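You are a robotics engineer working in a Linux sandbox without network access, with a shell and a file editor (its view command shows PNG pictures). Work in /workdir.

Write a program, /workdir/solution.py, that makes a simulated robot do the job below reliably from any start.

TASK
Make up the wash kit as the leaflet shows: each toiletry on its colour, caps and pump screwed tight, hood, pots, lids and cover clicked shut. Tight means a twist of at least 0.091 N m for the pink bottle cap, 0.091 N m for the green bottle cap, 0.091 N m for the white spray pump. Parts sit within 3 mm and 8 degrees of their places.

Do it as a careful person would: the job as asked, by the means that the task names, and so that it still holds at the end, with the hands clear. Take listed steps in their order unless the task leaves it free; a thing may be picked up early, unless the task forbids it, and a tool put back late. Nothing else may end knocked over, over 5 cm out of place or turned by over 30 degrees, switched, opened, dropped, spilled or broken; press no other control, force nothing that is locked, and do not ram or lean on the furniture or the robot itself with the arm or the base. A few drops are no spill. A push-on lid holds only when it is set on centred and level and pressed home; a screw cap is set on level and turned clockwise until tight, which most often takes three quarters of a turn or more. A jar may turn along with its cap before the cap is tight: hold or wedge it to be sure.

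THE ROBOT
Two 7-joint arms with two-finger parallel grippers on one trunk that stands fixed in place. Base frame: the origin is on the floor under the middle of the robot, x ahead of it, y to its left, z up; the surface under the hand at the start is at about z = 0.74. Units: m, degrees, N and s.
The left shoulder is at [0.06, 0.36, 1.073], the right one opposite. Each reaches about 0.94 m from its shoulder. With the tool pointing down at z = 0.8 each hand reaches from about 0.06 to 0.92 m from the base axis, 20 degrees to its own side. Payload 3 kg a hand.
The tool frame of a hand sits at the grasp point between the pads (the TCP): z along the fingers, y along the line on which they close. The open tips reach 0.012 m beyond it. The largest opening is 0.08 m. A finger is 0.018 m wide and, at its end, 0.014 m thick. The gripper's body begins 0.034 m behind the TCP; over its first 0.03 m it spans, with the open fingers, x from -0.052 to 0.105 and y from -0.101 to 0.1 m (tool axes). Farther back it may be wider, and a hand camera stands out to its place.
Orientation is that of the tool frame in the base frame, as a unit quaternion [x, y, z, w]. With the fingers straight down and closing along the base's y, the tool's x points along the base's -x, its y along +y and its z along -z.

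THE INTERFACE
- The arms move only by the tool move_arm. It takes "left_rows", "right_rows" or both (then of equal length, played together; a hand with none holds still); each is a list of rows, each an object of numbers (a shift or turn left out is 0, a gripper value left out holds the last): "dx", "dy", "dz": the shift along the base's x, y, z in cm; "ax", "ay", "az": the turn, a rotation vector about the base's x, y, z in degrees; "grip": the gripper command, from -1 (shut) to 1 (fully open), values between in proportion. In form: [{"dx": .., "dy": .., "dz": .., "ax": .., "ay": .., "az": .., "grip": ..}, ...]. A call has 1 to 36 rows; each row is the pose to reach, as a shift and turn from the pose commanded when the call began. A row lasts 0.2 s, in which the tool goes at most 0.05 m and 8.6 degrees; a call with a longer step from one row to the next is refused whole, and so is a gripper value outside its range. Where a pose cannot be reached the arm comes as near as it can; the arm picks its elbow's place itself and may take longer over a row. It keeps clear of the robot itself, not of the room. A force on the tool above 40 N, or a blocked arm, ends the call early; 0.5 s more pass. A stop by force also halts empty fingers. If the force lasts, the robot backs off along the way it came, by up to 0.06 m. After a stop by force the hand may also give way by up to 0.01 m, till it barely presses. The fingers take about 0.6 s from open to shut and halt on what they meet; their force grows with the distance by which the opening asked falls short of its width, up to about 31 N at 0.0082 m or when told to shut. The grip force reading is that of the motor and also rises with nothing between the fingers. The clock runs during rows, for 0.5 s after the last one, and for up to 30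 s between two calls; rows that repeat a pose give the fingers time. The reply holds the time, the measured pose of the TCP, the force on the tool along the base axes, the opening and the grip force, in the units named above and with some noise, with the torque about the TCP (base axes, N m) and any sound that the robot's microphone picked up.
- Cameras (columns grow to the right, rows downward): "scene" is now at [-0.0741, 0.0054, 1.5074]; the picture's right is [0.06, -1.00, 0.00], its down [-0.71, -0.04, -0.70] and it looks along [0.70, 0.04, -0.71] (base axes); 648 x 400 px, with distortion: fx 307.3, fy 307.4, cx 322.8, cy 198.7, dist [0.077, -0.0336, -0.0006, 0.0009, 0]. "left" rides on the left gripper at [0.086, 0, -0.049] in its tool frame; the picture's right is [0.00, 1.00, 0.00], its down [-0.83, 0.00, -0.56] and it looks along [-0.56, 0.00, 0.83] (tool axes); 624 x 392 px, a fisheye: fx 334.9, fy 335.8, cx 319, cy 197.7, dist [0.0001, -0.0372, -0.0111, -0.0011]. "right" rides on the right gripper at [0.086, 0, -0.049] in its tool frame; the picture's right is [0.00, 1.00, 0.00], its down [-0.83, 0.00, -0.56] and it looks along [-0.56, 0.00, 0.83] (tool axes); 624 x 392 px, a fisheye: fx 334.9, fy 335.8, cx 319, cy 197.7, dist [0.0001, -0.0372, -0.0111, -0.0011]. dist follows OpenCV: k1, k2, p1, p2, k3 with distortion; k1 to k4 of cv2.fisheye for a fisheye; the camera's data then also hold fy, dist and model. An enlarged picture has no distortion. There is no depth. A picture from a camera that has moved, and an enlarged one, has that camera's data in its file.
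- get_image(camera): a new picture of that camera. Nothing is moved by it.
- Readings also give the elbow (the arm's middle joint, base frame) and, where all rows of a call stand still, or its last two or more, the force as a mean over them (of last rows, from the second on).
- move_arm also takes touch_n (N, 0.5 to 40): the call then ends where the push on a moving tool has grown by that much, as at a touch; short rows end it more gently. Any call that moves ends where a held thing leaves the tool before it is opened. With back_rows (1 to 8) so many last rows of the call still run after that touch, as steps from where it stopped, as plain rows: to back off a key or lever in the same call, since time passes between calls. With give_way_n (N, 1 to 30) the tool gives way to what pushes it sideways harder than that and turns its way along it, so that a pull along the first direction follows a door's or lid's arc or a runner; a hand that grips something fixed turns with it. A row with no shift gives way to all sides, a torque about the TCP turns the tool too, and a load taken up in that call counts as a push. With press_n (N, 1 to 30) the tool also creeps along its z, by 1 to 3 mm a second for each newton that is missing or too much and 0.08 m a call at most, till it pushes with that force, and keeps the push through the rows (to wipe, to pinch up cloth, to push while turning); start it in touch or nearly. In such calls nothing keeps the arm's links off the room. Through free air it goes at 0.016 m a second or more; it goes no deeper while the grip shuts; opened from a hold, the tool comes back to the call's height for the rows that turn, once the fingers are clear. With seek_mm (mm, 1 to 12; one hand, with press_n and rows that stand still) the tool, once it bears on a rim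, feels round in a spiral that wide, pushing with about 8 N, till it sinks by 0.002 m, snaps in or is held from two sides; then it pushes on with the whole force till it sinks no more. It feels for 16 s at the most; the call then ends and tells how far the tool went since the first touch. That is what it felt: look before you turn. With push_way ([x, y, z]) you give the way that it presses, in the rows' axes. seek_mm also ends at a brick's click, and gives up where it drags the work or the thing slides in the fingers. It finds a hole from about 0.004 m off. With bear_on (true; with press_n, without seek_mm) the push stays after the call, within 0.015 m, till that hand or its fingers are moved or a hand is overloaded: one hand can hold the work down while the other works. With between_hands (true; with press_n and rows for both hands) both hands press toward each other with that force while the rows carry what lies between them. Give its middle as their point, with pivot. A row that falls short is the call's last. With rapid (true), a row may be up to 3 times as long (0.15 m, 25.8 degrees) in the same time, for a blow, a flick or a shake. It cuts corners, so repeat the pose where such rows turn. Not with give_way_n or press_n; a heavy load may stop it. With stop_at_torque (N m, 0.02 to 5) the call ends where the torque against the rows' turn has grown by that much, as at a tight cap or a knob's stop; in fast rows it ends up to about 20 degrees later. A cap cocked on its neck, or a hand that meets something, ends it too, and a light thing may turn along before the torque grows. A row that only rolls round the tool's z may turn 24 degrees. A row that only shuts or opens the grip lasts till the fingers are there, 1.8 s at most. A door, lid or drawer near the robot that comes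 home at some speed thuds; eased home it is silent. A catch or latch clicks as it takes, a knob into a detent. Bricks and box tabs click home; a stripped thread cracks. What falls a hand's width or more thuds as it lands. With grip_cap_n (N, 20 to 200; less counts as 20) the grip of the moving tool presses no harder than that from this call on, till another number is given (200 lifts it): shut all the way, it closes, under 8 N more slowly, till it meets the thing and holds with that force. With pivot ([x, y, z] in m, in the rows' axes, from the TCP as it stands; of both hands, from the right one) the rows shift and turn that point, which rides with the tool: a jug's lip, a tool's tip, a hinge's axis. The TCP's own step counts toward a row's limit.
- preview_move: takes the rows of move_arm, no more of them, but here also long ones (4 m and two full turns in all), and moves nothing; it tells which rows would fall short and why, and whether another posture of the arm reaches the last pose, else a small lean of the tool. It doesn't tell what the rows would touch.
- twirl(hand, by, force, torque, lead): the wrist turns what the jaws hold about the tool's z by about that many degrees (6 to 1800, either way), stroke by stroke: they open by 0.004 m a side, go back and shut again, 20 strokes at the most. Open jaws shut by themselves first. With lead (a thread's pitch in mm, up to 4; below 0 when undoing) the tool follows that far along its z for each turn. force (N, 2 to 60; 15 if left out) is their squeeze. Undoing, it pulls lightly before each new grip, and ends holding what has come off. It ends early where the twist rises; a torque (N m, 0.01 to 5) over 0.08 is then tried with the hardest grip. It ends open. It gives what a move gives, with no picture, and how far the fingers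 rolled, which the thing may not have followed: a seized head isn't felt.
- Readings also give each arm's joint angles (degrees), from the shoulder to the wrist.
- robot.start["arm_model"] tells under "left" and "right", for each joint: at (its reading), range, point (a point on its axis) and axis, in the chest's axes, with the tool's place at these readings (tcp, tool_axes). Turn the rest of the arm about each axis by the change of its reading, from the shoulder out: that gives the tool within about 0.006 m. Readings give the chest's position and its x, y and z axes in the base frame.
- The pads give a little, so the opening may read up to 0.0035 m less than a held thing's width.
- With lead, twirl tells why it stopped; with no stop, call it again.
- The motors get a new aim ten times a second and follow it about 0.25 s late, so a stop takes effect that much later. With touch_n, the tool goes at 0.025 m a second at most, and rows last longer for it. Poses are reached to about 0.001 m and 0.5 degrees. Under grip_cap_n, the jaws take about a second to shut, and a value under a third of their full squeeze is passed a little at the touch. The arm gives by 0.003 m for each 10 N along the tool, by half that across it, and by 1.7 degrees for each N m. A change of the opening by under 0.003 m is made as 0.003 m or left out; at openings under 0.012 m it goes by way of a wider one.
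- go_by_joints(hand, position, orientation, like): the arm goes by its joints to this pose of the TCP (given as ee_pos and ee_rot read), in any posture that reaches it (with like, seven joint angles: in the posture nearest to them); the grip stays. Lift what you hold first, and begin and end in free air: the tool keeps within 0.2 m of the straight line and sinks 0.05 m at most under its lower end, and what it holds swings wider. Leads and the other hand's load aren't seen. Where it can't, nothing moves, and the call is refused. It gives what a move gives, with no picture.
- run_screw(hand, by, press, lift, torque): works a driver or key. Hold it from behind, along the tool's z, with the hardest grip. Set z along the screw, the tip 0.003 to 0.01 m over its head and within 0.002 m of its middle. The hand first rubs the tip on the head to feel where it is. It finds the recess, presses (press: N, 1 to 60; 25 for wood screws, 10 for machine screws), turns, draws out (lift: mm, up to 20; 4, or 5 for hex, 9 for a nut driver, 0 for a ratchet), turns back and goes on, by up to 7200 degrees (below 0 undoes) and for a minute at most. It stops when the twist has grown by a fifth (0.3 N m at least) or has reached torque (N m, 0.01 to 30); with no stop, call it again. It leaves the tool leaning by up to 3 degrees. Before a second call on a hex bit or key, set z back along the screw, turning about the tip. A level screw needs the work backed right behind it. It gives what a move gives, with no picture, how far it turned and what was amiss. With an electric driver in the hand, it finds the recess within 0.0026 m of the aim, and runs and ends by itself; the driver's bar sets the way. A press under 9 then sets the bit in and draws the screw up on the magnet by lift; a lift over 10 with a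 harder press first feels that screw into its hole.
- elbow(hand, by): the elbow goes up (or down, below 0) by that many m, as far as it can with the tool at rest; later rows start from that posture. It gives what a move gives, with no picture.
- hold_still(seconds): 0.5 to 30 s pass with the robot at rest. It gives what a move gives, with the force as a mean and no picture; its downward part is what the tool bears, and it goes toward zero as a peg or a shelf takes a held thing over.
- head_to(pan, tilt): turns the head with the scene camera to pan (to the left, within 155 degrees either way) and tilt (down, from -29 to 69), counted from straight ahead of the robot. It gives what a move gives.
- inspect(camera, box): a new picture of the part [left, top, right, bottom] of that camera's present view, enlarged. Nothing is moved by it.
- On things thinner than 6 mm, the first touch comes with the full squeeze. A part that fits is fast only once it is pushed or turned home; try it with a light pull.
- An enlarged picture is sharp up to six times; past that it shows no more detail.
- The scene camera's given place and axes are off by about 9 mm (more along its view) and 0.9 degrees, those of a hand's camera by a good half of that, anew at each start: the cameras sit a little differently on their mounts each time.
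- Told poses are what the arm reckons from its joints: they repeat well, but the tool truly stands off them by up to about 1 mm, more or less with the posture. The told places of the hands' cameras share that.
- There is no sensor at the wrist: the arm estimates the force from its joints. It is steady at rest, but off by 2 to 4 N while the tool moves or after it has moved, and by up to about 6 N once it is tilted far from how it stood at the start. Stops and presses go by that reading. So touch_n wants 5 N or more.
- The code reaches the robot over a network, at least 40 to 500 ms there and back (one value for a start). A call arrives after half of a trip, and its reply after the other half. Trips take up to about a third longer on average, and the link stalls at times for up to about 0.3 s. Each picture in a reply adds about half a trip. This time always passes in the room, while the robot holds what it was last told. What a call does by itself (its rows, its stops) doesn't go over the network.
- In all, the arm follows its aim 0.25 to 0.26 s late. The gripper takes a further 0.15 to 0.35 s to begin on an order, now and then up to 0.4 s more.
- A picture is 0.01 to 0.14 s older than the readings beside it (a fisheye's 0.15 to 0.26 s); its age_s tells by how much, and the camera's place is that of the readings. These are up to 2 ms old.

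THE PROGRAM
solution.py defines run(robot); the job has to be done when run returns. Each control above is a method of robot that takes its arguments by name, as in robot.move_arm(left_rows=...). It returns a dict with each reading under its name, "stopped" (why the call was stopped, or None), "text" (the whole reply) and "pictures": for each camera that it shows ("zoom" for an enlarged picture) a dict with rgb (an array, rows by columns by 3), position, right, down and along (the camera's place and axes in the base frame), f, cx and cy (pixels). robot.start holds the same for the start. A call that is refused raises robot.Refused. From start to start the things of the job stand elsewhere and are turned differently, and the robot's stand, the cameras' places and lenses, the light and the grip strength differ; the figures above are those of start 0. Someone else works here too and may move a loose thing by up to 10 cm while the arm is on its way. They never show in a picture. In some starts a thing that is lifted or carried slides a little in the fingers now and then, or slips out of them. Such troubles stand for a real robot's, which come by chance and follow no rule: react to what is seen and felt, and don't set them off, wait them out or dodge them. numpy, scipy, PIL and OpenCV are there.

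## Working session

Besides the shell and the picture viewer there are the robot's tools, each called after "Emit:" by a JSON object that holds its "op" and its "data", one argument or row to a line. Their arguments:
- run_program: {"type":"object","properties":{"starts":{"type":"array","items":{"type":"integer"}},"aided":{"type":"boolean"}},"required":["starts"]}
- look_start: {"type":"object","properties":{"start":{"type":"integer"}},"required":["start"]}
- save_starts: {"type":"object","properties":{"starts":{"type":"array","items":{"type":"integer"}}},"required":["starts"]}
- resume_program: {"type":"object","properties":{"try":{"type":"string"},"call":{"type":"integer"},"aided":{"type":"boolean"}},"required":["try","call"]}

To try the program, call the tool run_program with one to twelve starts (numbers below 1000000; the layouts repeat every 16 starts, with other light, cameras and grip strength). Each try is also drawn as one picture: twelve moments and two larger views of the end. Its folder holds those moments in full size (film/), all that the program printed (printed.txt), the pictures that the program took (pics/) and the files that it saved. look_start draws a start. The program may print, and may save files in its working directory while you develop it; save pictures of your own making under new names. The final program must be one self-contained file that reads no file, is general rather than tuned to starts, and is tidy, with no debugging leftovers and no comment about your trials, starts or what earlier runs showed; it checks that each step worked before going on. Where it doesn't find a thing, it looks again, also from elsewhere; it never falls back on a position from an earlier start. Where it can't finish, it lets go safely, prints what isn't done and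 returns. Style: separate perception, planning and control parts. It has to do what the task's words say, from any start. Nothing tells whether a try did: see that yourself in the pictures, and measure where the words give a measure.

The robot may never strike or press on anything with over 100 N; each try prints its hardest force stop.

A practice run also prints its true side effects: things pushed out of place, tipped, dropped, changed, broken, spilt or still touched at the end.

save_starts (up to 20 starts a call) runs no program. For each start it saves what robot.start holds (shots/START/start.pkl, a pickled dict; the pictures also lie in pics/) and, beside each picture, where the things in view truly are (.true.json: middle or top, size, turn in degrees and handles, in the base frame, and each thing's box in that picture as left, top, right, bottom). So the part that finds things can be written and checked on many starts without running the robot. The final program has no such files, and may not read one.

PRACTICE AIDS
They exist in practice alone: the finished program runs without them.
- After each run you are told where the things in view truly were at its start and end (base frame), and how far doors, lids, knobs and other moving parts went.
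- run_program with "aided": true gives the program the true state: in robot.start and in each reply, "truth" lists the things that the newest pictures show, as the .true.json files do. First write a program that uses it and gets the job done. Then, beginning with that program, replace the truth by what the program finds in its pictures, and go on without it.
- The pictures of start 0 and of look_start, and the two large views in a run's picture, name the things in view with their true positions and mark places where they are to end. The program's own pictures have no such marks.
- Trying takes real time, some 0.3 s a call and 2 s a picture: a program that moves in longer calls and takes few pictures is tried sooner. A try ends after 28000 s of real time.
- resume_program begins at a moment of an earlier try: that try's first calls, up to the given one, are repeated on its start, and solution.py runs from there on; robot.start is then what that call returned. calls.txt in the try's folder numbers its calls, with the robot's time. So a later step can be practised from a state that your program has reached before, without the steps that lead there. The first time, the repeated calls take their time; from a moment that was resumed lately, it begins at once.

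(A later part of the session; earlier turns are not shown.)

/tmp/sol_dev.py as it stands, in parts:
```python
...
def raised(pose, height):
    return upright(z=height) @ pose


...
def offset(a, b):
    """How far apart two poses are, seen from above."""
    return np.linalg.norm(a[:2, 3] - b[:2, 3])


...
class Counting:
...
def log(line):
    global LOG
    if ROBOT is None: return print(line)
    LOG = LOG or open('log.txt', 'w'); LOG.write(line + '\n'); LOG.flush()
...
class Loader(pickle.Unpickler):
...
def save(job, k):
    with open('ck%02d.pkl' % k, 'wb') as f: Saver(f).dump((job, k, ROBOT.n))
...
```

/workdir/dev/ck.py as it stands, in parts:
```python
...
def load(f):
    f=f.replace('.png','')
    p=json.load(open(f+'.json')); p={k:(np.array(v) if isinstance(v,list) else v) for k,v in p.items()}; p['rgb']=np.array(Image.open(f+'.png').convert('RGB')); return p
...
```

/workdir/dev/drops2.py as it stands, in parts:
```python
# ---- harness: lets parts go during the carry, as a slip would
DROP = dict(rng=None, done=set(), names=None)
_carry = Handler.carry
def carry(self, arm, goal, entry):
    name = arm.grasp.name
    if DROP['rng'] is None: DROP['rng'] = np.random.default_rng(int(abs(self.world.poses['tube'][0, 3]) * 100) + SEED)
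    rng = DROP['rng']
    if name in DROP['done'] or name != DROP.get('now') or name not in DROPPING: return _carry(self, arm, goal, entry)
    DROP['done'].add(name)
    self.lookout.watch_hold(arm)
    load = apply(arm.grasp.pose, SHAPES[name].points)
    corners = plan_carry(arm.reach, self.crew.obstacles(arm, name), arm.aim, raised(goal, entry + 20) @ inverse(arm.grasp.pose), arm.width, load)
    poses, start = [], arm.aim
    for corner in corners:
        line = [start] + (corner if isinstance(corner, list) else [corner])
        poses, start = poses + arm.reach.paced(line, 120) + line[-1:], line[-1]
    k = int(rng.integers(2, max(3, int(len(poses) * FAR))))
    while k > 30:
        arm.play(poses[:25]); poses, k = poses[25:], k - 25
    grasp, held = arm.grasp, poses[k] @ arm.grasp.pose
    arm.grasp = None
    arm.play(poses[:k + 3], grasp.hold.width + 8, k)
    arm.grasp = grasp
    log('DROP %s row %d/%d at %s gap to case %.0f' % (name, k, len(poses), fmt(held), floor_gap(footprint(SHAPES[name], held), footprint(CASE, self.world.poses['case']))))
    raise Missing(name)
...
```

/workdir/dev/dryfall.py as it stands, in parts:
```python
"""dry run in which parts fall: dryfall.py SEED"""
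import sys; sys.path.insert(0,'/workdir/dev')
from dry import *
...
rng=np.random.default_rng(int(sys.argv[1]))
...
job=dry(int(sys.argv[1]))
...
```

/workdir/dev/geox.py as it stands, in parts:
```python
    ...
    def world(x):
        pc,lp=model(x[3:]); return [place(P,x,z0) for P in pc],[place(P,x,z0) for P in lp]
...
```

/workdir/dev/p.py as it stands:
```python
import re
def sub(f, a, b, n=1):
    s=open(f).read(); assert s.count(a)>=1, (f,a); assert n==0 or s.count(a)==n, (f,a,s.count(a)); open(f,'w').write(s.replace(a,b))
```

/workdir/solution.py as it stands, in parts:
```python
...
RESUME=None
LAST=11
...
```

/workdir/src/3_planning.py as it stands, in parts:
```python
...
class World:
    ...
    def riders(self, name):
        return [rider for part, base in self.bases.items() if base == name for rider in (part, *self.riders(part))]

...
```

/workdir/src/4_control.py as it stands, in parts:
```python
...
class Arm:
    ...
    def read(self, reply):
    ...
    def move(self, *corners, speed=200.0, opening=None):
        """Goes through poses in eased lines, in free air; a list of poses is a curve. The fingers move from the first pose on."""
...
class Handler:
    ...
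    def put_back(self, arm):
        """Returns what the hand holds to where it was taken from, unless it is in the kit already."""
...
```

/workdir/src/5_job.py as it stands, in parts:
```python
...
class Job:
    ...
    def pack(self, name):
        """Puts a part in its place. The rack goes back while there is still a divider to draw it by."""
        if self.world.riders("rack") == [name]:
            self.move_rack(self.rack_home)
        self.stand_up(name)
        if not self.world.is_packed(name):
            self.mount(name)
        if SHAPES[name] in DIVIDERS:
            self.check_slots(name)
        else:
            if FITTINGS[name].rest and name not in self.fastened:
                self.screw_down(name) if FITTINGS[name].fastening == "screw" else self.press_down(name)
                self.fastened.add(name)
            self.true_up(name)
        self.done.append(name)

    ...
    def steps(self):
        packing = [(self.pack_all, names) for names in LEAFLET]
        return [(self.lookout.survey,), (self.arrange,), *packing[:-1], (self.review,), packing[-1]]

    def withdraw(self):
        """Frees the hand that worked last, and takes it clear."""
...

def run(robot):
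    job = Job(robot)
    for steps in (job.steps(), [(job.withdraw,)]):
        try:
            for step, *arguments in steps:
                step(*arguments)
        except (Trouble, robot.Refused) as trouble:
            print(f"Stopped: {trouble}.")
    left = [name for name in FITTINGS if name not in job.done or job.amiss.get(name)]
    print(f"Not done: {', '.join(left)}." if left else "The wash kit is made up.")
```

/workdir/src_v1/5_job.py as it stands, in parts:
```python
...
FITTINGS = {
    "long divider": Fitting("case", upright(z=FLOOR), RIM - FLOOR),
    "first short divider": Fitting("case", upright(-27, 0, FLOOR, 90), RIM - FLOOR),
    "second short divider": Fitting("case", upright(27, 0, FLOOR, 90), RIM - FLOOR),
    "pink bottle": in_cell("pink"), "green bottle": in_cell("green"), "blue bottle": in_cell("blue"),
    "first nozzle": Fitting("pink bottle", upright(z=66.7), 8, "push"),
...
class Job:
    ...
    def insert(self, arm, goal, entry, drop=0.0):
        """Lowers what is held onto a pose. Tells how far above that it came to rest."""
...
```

```bash
cd /workdir; cat > /tmp/e3.py <<'EOF'
import sys, re; sys.path.insert(0,'/workdir/dev')
from p import sub
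sub('src/5_job.py','''        if self.world.riders("rack") == [name]:''','''        if self.world.riders("rack") == [name] and offset(self.world.poses["rack"], self.rack_home) > 10:''')
s=open('dev/drops2.py').read()
s=s.replace("name != DROP.get('now') or name not in DROPPING: return","name != DROP.get('now') or name not in DROPPING: return")
s=s.replace("    DROP['done'].add(name)\n","    DROP['done'].add(name)\n    if rng.random() > DROPPING[name]: return _carry(self, arm, goal, entry)\n    DROP['at'][name] = ROBOT.n\n").replace("names=None","at={}, out=[]")
s=s[:s.index('def run(robot)')]+'''_pack = Job.pack
def pack(self, name):
    DROP['now'] = name
    _pack(self, name)
    if name in DROP['at']: DROP['out'].append('%s:%d' % (name, ROBOT.n - DROP['at'][name])); log('RESCUED %s' % name)
Job.pack = pack
def run(robot):
    global ROBOT
    ROBOT = Counting(robot, 0)
    if RESUME: job, first, ROBOT.n = Loader(open(RESUME, 'rb')).load()
    else: job, first = Job(ROBOT), 0
    DROP['done'] = job.__dict__.setdefault('dropped', set()); lost = job.__dict__.setdefault('lost', set()); out = DROP['out']
    for k, (step, *arguments) in enumerate(job.steps()):
        if first <= k <= LAST:
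            t, names = time.process_time(), []
            if arguments:
                lost |= {n for n in arguments[0] if {FITTINGS[n].base, FITTINGS[n].mark} & lost}
                names = [n for n in arguments[0] if n not in lost]; arguments = [names]
            elif lost: break
            try: step(*arguments)
            except Exception:
                gone = [n for n in names if n not in job.done]; lost |= set(gone)
                log(traceback.format_exc()); log('LOST %s' % gone); out.append('LOST %s %s' % (gone, traceback.format_exc().strip().split('\\n')[-1][-70:]))
                if not names: break
                try:
                    if job.crew.busy.grasp: job.handler.put_back(job.crew.busy)
                    job.crew.busy.move(raised(job.crew.busy.aim, 60), speed=100)
                except Exception: log(traceback.format_exc()); break
            save(job, k + 1); log('== step %d done; resume ck%02d at call %d; t %.0f cpu %.0f' % (k, k + 1, ROBOT.n, ROBOT.t, time.process_time() - t))
    print('; '.join(out), [n for n in job.amiss if job.amiss[n]])
    try: job.withdraw()
    except Exception: log(traceback.format_exc())
'''
open('dev/drops2.py','w').write(s)
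EOF
python3 /tmp/e3.py; export OMP_NUM_THREADS=1 OPENBLAS_NUM_THREADS=1
(timeout 560 python3 dev/dryfall.py 2 "long divider" "first short divider" "second short divider" "green bottle" pump "second nozzle" hood "soap lid" tube > /tmp/d0.txt 2>&1 &) ; sleep 4; timeout 550 python3 dev/dryfall.py 5 "long divider" "first short divider" "second short divider" "pink bottle" pump "first nozzle" tube "pink cap" "orange pot" 2>&1 | uniq | grep -v FELL | cut -c1-150; sleep 30; cat /tmp/d0.txt | uniq | grep -v FELL | cut -c1-150
```

```text
5 FAIL [('long divider',)] Blocked('there is no way to take the long divider') 34s moved ['pink bottle', 'pink bottle', 'green cap', 'green bottle', '
arrange: case (753.3 5.0 740.0 y-94.4) -> (670.0 0.0 740.0 y-90.0) rack pull 20.00
set aside pink bottle (637.7 64.2 740.0 y-90.0) (550.0 130.0 740.0 y-90.0)
TROUBLE the pink bottle is not where it was
  righting pink bottle left take [-73.7 -36.0 -0.0] put [-88.7 44.0 0.0] tilts 90.00 10.00 [0.0 9.4 46.7] (579.9 76.5 743.5 y1.3) 0
set aside pink bottle (579.9 76.5 743.5 y1.3) (550.0 130.0 740.0 y1.3)
set aside green cap (637.0 -37.8 740.0 y-90.0) (550.0 -150.0 740.0 y-90.0)
TROUBLE the long divider is not where it was
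  passing left pinch [-64.9 12.0 0.0] [171.5 8.5 45.6] [68.2 13.0 9.6] taker [0.0 -0.0 45.0] [0.0 0.0 21.0] (550.0 10.0 740.0 y90.0)
  passing left pinch [-64.9 12.0 0.0] [171.5 8.5 45.6] [68.2 13.0 9.6] taker [0.0 -0.0 45.0] [0.0 0.0 21.0] (570.0 -10.0 740.0 y90.0)
TROUBLE there is no way to take the long divider
set aside green bottle (705.1 238.8 740.0 y-90.0) (680.0 240.0 740.0 y-90.0)
  passing left pinch [-64.9 12.0 0.0] [171.5 8.5 45.6] [68.2 13.0 9.6] taker [0.0 -0.0 45.0] [0.0 0.0 21.0] (550.0 10.0 740.0 y90.0)
  passing left pinch [-64.9 12.0 0.0] [171.5 8.5 45.6] [68.2 13.0 9.6] taker [0.0 -0.0 45.0] [0.0 0.0 21.0] (570.0 -10.0 740.0 y90.0)
TROUBLE there is no way to take the long divider
set aside green bottle (680.0 240.0 740.0 y-90.0) (680.0 240.0 740.0 y-90.0)
  passing left pinch [-64.9 12.0 0.0] [171.5 8.5 45.6] [68.2 13.0 9.6] taker [0.0 -0.0 45.0] [0.0 0.0 21.0] (550.0 10.0 740.0 y90.0)
  passing left pinch [-64.9 12.0 0.0] [171.5 8.5 45.6] [68.2 13.0 9.6] taker [0.0 -0.0 45.0] [0.0 0.0 21.0] (570.0 -10.0 740.0 y90.0)
TROUBLE there is no way to take the long divider
set aside green bottle (680.0 240.0 740.0 y-90.0) (680.0 240.0 740.0 y-90.0)
  passing left pinch [-64.9 12.0 0.0] [171.5 8.5 45.6] [68.2 13.0 9.6] taker [0.0 -0.0 45.0] [0.0 0.0 21.0] (550.0 10.0 740.0 y90.0)
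  passing left pinch [-64.9 12.0 0.0] [171.5 8.5 45.6] [68.2 13.0 9.6] taker [0.0 -0.0 45.0] [0.0 0.0 21.0] (570.0 -10.0 740.0 y90.0)
TROUBLE there is no way to take the long divider
set aside green bottle (680.0 240.0 740.0 y-90.0) (680.0 240.0 740.0 y-90.0)
  passing left pinch [-64.9 12.0 0.0] [171.5 8.5 45.6] [68.2 13.0 9.6] taker [0.0 -0.0 45.0] [0.0 0.0 21.0] (550.0 10.0 740.0 y90.0)
  passing left pinch [-64.9 12.0 0.0] [171.5 8.5 45.6] [68.2 13.0 9.6] taker [0.0 -0.0 45.0] [0.0 0.0 21.0] (570.0 -10.0 740.0 y90.0)
TROUBLE there is no way to take the long divider
set aside green bottle (680.0 240.0 740.0 y-90.0) (680.0 240.0 740.0 y-90.0)
  passing left pinch [-64.9 12.0 0.0] [171.5 8.5 45.6] [68.2 13.0 9.6] taker [0.0 -0.0 45.0] [0.0 0.0 21.0] (550.0 10.0 740.0 y90.0)
  passing left pinch [-64.9 12.0 0.0] [171.5 8.5 45.6] [68.2 13.0 9.6] taker [0.0 -0.0 45.0] [0.0 0.0 21.0] (570.0 -10.0 740.0 y90.0)
TROUBLE there is no way to take the long divider
set aside green bottle (680.0 240.0 740.0 y-90.0) (680.0 240.0 740.0 y-90.0)
  passing left pinch [-64.9 12.0 0.0] [171.5 8.5 45.6] [68.2 13.0 9.6] taker [0.0 -0.0 45.0] [0.0 0.0 21.0] (550.0 10.0 740.0 y90.0)
  passing left pinch [-64.9 12.0 0.0] [171.5 8.5 45.6] [68.2 13.0 9.6] taker [0.0 -0.0 45.0] [0.0 0.0 21.0] (570.0 -10.0 740.0 y90.0)
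TROUBLE there is no way to take the long divider
```

```bash
cd /workdir; wc -l src/*.py; cat mk.sh
```

```text
   109 src/0_head.py
   226 src/1_parts.py
   458 src/2_perception.py
   650 src/3_planning.py
   762 src/4_control.py
   271 src/5_job.py
  2476 total
#!/bin/bash
# mk.sh LAST [checkpoint] [extra file]
cd /workdir; cat src/[0-9]*.py dev/devrun.py $3 > solution.py
if [ -n "$2" ]; then echo "RESUME='/workdir/$2'" >> solution.py; else echo "RESUME=None" >> solution.py; fi
echo "LAST=$1" >> solution.py; python3 -m py_compile solution.py
```

```bash
cd /workdir; cat src/5_job.py | head -420
```

```text
# ======================================================================================
# The job
# ======================================================================================

class Job:
    def __init__(self, robot):
        self.world = World()
        self.crew = Crew(robot, self.world)
        self.lookout = Lookout(self.crew)
        self.handler = Handler(self.crew, self.lookout)
        self.rack_home, self.fastened, self.done, self.amiss, self.shifting = None, set(), [], {}, set()

    def persist(self, action, *arguments, attempts=8):
        """Does something; after trouble it frees the hand, finds what has gone astray, and tries again."""
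        last = None
        for _ in range(attempts):
            try:
                if last:
                    self.recover(last)
                return action(*arguments)
            except Trouble as trouble:
                note("TROUBLE", trouble, arm=self.crew.busy)
                last = trouble
        raise last

    def recover(self, trouble):
        world, arm, name = self.world, self.crew.busy, getattr(trouble, "name", None)
        if arm.grasp and isinstance(trouble, Missing) and name == arm.grasp.name:
            fallen = raised(arm.pose @ arm.grasp.pose, arm.table - (arm.pose @ arm.grasp.pose)[2, 3])
            self.handler.let_go(arm)
            if world.is_packed(name):
                return
            world.poses[name] = fallen
        elif arm.grasp:
            self.handler.put_back(arm)
        if isinstance(trouble, Missing):
            self.lookout.search("case" if name in self.done else name)
        elif isinstance(trouble, Blocked):
            self.make_way(name, trouble.parts, trouble.room)

    def make_way(self, name, parts, room):
        """Moves the parts that hinder the taking of one, or else that one itself. The cover is the last to be moved."""
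        world, awkward = self.world, "cover" in parts or not parts
        if awkward and name in set(world.loose()) - self.shifting:
            self.clear_away(name, [])
        elif awkward and world.has_fallen(name) or not parts and name in world.loose() and SHAPES[name].height < 30:
            self.handler.draw_clear(name)
            if not self.lookout.examine(self.crew.busy, name):
                raise Missing(name)
        else:
            for part in parts:
                self.clear_away(part, room)

    def clear_away(self, name, keep_free):
        """Sets a part aside, unless that is what has led here."""
        if name not in self.shifting:
            self.shifting.add(name)
            try:
                self.persist(self.set_aside, name, keep_free, attempts=4)
            finally:
                self.shifting.remove(name)

    def set_aside(self, name, keep_free):
        """Moves a loose part to a free spot in easy reach."""
        world, shape = self.world, SHAPES[name]
        self.stand_up(name)
        self.lookout.look_over(self.crew.arm_for(world.poses[name][1, 3]), world.poses[name], world.poses[name])
        arm = self.crew.arm_for(world.poses[name][1, 3])
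        self.lookout.measure(arm, name)
        spots = free_spots(arm.reach, shape, world.standing(name, arm.table), [*world.footprints(name).values(), *keep_free])
        if not spots:
            raise Trouble(f"there is no free spot for the {name}")
        goal = next((spot for spot in spots if self.handler.transfers(arm, name, spot, table_holds(shape), shape.symmetry)), spots[0])
        way = self.handler.choose(arm, name, goal, table_holds(shape), shape.symmetry)
        note("set aside", name, world.poses[name], goal)
        self.handler.take(arm, name, way)
        goal = goal @ upright(yaw=way.spins[1])
        self.handler.carry(arm, goal, 0)
        self.handler.lower(arm, goal, 0)
        self.handler.let_go(arm)
        world.poses[name], world.bases[name] = goal, None

    def stand_up(self, name):
        """Sets a part that has fallen over on its foot again."""
        for _ in range(6):
            if not self.world.is_lying(name):
                return
            self.handler.hand_over(name) if SHAPES[name] in DIVIDERS else self.handler.turn_over(name)
            if not self.lookout.examine(self.crew.busy, name):
                raise Missing(name)
        raise Trouble(f"the {name} does not stay upright")

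    def arrange(self):
        """Brings the case, and the long divider on its rack, within easy reach."""
        world, left = self.world, self.crew.left
        self.rack_home = world.poses["rack"]
        drawn = rack_goal(left.reach, self.rack_home, Obstacles(world.scenery, left.table))
        prints = world.footprints("case")
        loose = {name: prints[name] for name in world.loose() if name != "cover"}
        fixed = [prints["cover"], prints["stand"], prints["rack"]]
        goal = case_goal([arm.reach for arm in self.crew.arms], world.poses["case"], fixed, loose.values(), footprint(RACK, drawn))
        sweeps = [footprint(CASE, world.poses["case"], goal), footprint(RACK, self.rack_home, drawn)]
        note("arrange: case", world.poses["case"], "->", goal, "rack pull", offset(drawn, self.rack_home))
        for name, print_ in loose.items():
            if min(floor_gap(print_, sweep) for sweep in sweeps) < 8:
                self.clear_away(name, sweeps)
        if goal is not world.poses["case"]:
            self.persist(self.move_case, goal)
        self.persist(self.move_rack, drawn)

    def move_case(self, goal):
        arm = self.crew.use(self.crew.left)
        self.lookout.measure(arm, "case")
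        self.handler.drag(arm, "case", goal, WALL_HOLDS)
        self.world.put("case", goal)

    def move_rack(self, goal):
        """Draws the rack along by the divider that is nearest."""
        world = self.world
        if offset(goal, world.poses["rack"]) > 1:
            arm = self.crew.use(self.crew.left)
            nearest = min(world.riders("rack"), key=lambda name: apply(inverse(goal), world.poses[name][:3, 3])[1])
            self.lookout.measure(arm, nearest)
            end = goal @ inverse(world.poses["rack"]) @ world.poses[nearest]
            self.handler.drag(arm, nearest, end, RACK_HOLDS, world.riders("rack"))
            world.put("rack", goal)

    def pick_arm(self, name):
        """The arm that takes a part to its seat most easily."""
        def effort(arm):
            ways = self.handler.transfers(arm, name, self.world.aim(name), HOLDS[SHAPES[name]], SHAPES[name].symmetry)
            return ways[0][0] + (arm is not self.crew.busy) if ways else 1000 - arm.reach.sign * self.world.poses[name][1, 3]

        return self.crew.use(min(self.crew.arms, key=effort))

    def mount(self, name):
        """Finds a part and what marks its seat, takes it there and fastens it."""
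        world, handler, fitting, shape = self.world, self.handler, FITTINGS[name], SHAPES[name]
        mark = fitting.mark or fitting.base
        self.lookout.look_over(self.pick_arm(name), world.poses[name], world.seat(name))
        arm = self.pick_arm(name)
        self.lookout.measure(arm, mark)
        view = self.lookout.measure(arm, name)
        if world.is_lying(name):
            raise Trouble(f"the {name} has fallen over")
        if "bottle" in name:
            self.lookout.read_label(arm, name, view)
        way = handler.choose(arm, name, world.aim(name), HOLDS[shape], shape.symmetry)
        handler.take(arm, name, way)
        handler.carry(arm, world.aim(name) @ upright(yaw=way.spins[1]), fitting.entry)
        self.lookout.glance(arm, mark, world.seat(name)[:3, 3] if mark == "case" else None)
        goal = world.aim(name) @ upright(yaw=way.spins[1])
        try:
            tool = handler.lower(arm, goal, fitting.entry, fitting.rest, way.hold.drop)
        except Trouble as trouble:
            if not way.hold.drop or not isinstance(trouble, Missing) and not fitting.fastening:
                raise
        world.poses[name], world.bases[name] = world.seat(name), fitting.base
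        if fitting.fastening == "screw":
            handler.screw(arm, goal)
        elif fitting.fastening and not way.hold.drop:
            handler.push(arm, tool, PUSHES if fitting.fastening == "click" else PUSHES[:1])
        handler.let_go(arm)
        if arm.clicked or fitting.fastening not in ("click", "press"):
            self.fastened.add(name)

    def screw_down(self, name):
        """Screws tight a part that has been let go on its bottle."""
        world, arm, fitting = self.world, self.crew.use(self.crew.right), FITTINGS[name]
        self.lookout.measure(arm, fitting.base)
        sighting = self.lookout.examine(arm, name)
        if not (sighting and world.is_packed(name)):
            raise Missing(name)
        above = np.clip(sighting.pose[2, 3] - world.seat(name)[2, 3], 0, THREAD)
        world.poses[name] = raised(world.seat(name), above)
        self.handler.take(arm, name, self.handler.choose(arm, name, world.seat(name), HOLDS[SHAPES[name]], 0), fitting.base)
        world.poses[name] = world.seat(name)
        self.handler.screw(arm, world.seat(name), (THREAD - above) * TURN_PER_MM)
        self.handler.let_go(arm)

    def press_down(self, name):
        """Presses home a part that has been let go on its seat."""
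        arm, fitting = self.crew.busy, FITTINGS[name]
        clicks = fitting.fastening in ("click", "press")
        self.lookout.measure(arm, fitting.mark or name)
        lying = self.lookout.lie_of(arm, name) if fitting.mark else self.world.seat(name)
        clicked = self.handler.press_home(arm, name, lying, 22 * (name == "purple pot"), PUSHES if clicks else PUSHES[:1])
        self.amiss[name] = clicks and not clicked

    def true_up(self, name):
        """Looks whether a part is on its place, and moves it there with its stack if it is not."""
        world, arm, handle = self.world, self.crew.busy, FITTINGS[name].handle
        foot = world.foot(name)
        for tries_left in range(3)[::-1]:
            view = self.lookout.measure(arm, name, "case")
            if "bottle" in foot and handle:
                self.lookout.read_label(arm, foot, view)
            pose, symmetry = world.poses[foot], SHAPES[foot].symmetry
            wanted = world.seat(foot) @ (ROOM_FOR_SOAP_LID if name == "purple pot" else np.eye(4))
            askew = wrap(yaw_of(pose) - yaw_of(wanted), symmetry) if symmetry else 0.0
            note("  CHECK", name, (inverse(wanted) @ pose)[:2, 3], askew)
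            self.amiss[foot] = name != "purple pot" and (offset(pose, wanted) > 3 or abs(askew) > 8)
            if not (handle and tries_left) or offset(pose, wanted) < (0.8 if name == "purple pot" else 1.3) and abs(askew) < 3.5:
                break
            self.handler.shift(arm, handle, (wanted - pose)[:2, 3], -askew)

    def check_slots(self, name):
        """Makes sure that both ends of a divider are down in their slots."""
        self.lookout.measure(self.crew.busy, "case")
        if not self.lookout.examine(self.crew.busy, name):
            raise Missing(name)
        if not self.world.is_packed(name):
            raise Trouble(f"the {name} is not in its slots")

    def pack(self, name):
        """Puts a part in its place. The rack goes back while there is still a divider to draw it by."""
        if self.world.riders("rack") == [name] and offset(self.world.poses["rack"], self.rack_home) > 10:
            self.move_rack(self.rack_home)
        self.stand_up(name)
        if not self.world.is_packed(name):
            self.mount(name)
        if SHAPES[name] in DIVIDERS:
            self.check_slots(name)
        else:
            if FITTINGS[name].rest and name not in self.fastened:
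                self.screw_down(name) if FITTINGS[name].fastening == "screw" else self.press_down(name)
                self.fastened.add(name)
            self.true_up(name)
        self.done.append(name)

    def pack_all(self, names):
        """Packs the parts of a step of the leaflet. One that cannot be had yet is tried again after the others."""
        waiting = []
        for name in names:
            try:
                self.persist(self.pack, name)
            except Trouble:
                if self.crew.busy.grasp or name == names[-1] and not waiting:
                    raise
                waiting.append(name)
        for name in waiting:
            self.persist(self.pack, name)

    def review(self):
        """Looks over the tall parts, which the cover has to pass."""
        for name in ("pink cap", "green cap", "hood", "tube"):
            self.persist(self.true_up, name)

    def steps(self):
        packing = [(self.pack_all, names) for names in LEAFLET]
        return [(self.lookout.survey,), (self.arrange,), *packing[:-1], (self.review,), packing[-1]]

    def withdraw(self):
        """Frees the hand that worked last, and takes it clear."""
        arm = self.crew.busy
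        if arm.grasp:
            self.handler.put_back(arm)
        arm.move(raised(arm.aim, 60), speed=100)
        self.crew.park(arm)


def run(robot):
    job = Job(robot)
    for steps in (job.steps(), [(job.withdraw,)]):
        try:
            for step, *arguments in steps:
                step(*arguments)
        except (Trouble, robot.Refused) as trouble:
            print(f"Stopped: {trouble}.")
    left = [name for name in FITTINGS if name not in job.done or job.amiss.get(name)]
    print(f"Not done: {', '.join(left)}." if left else "The wash kit is made up.")
```

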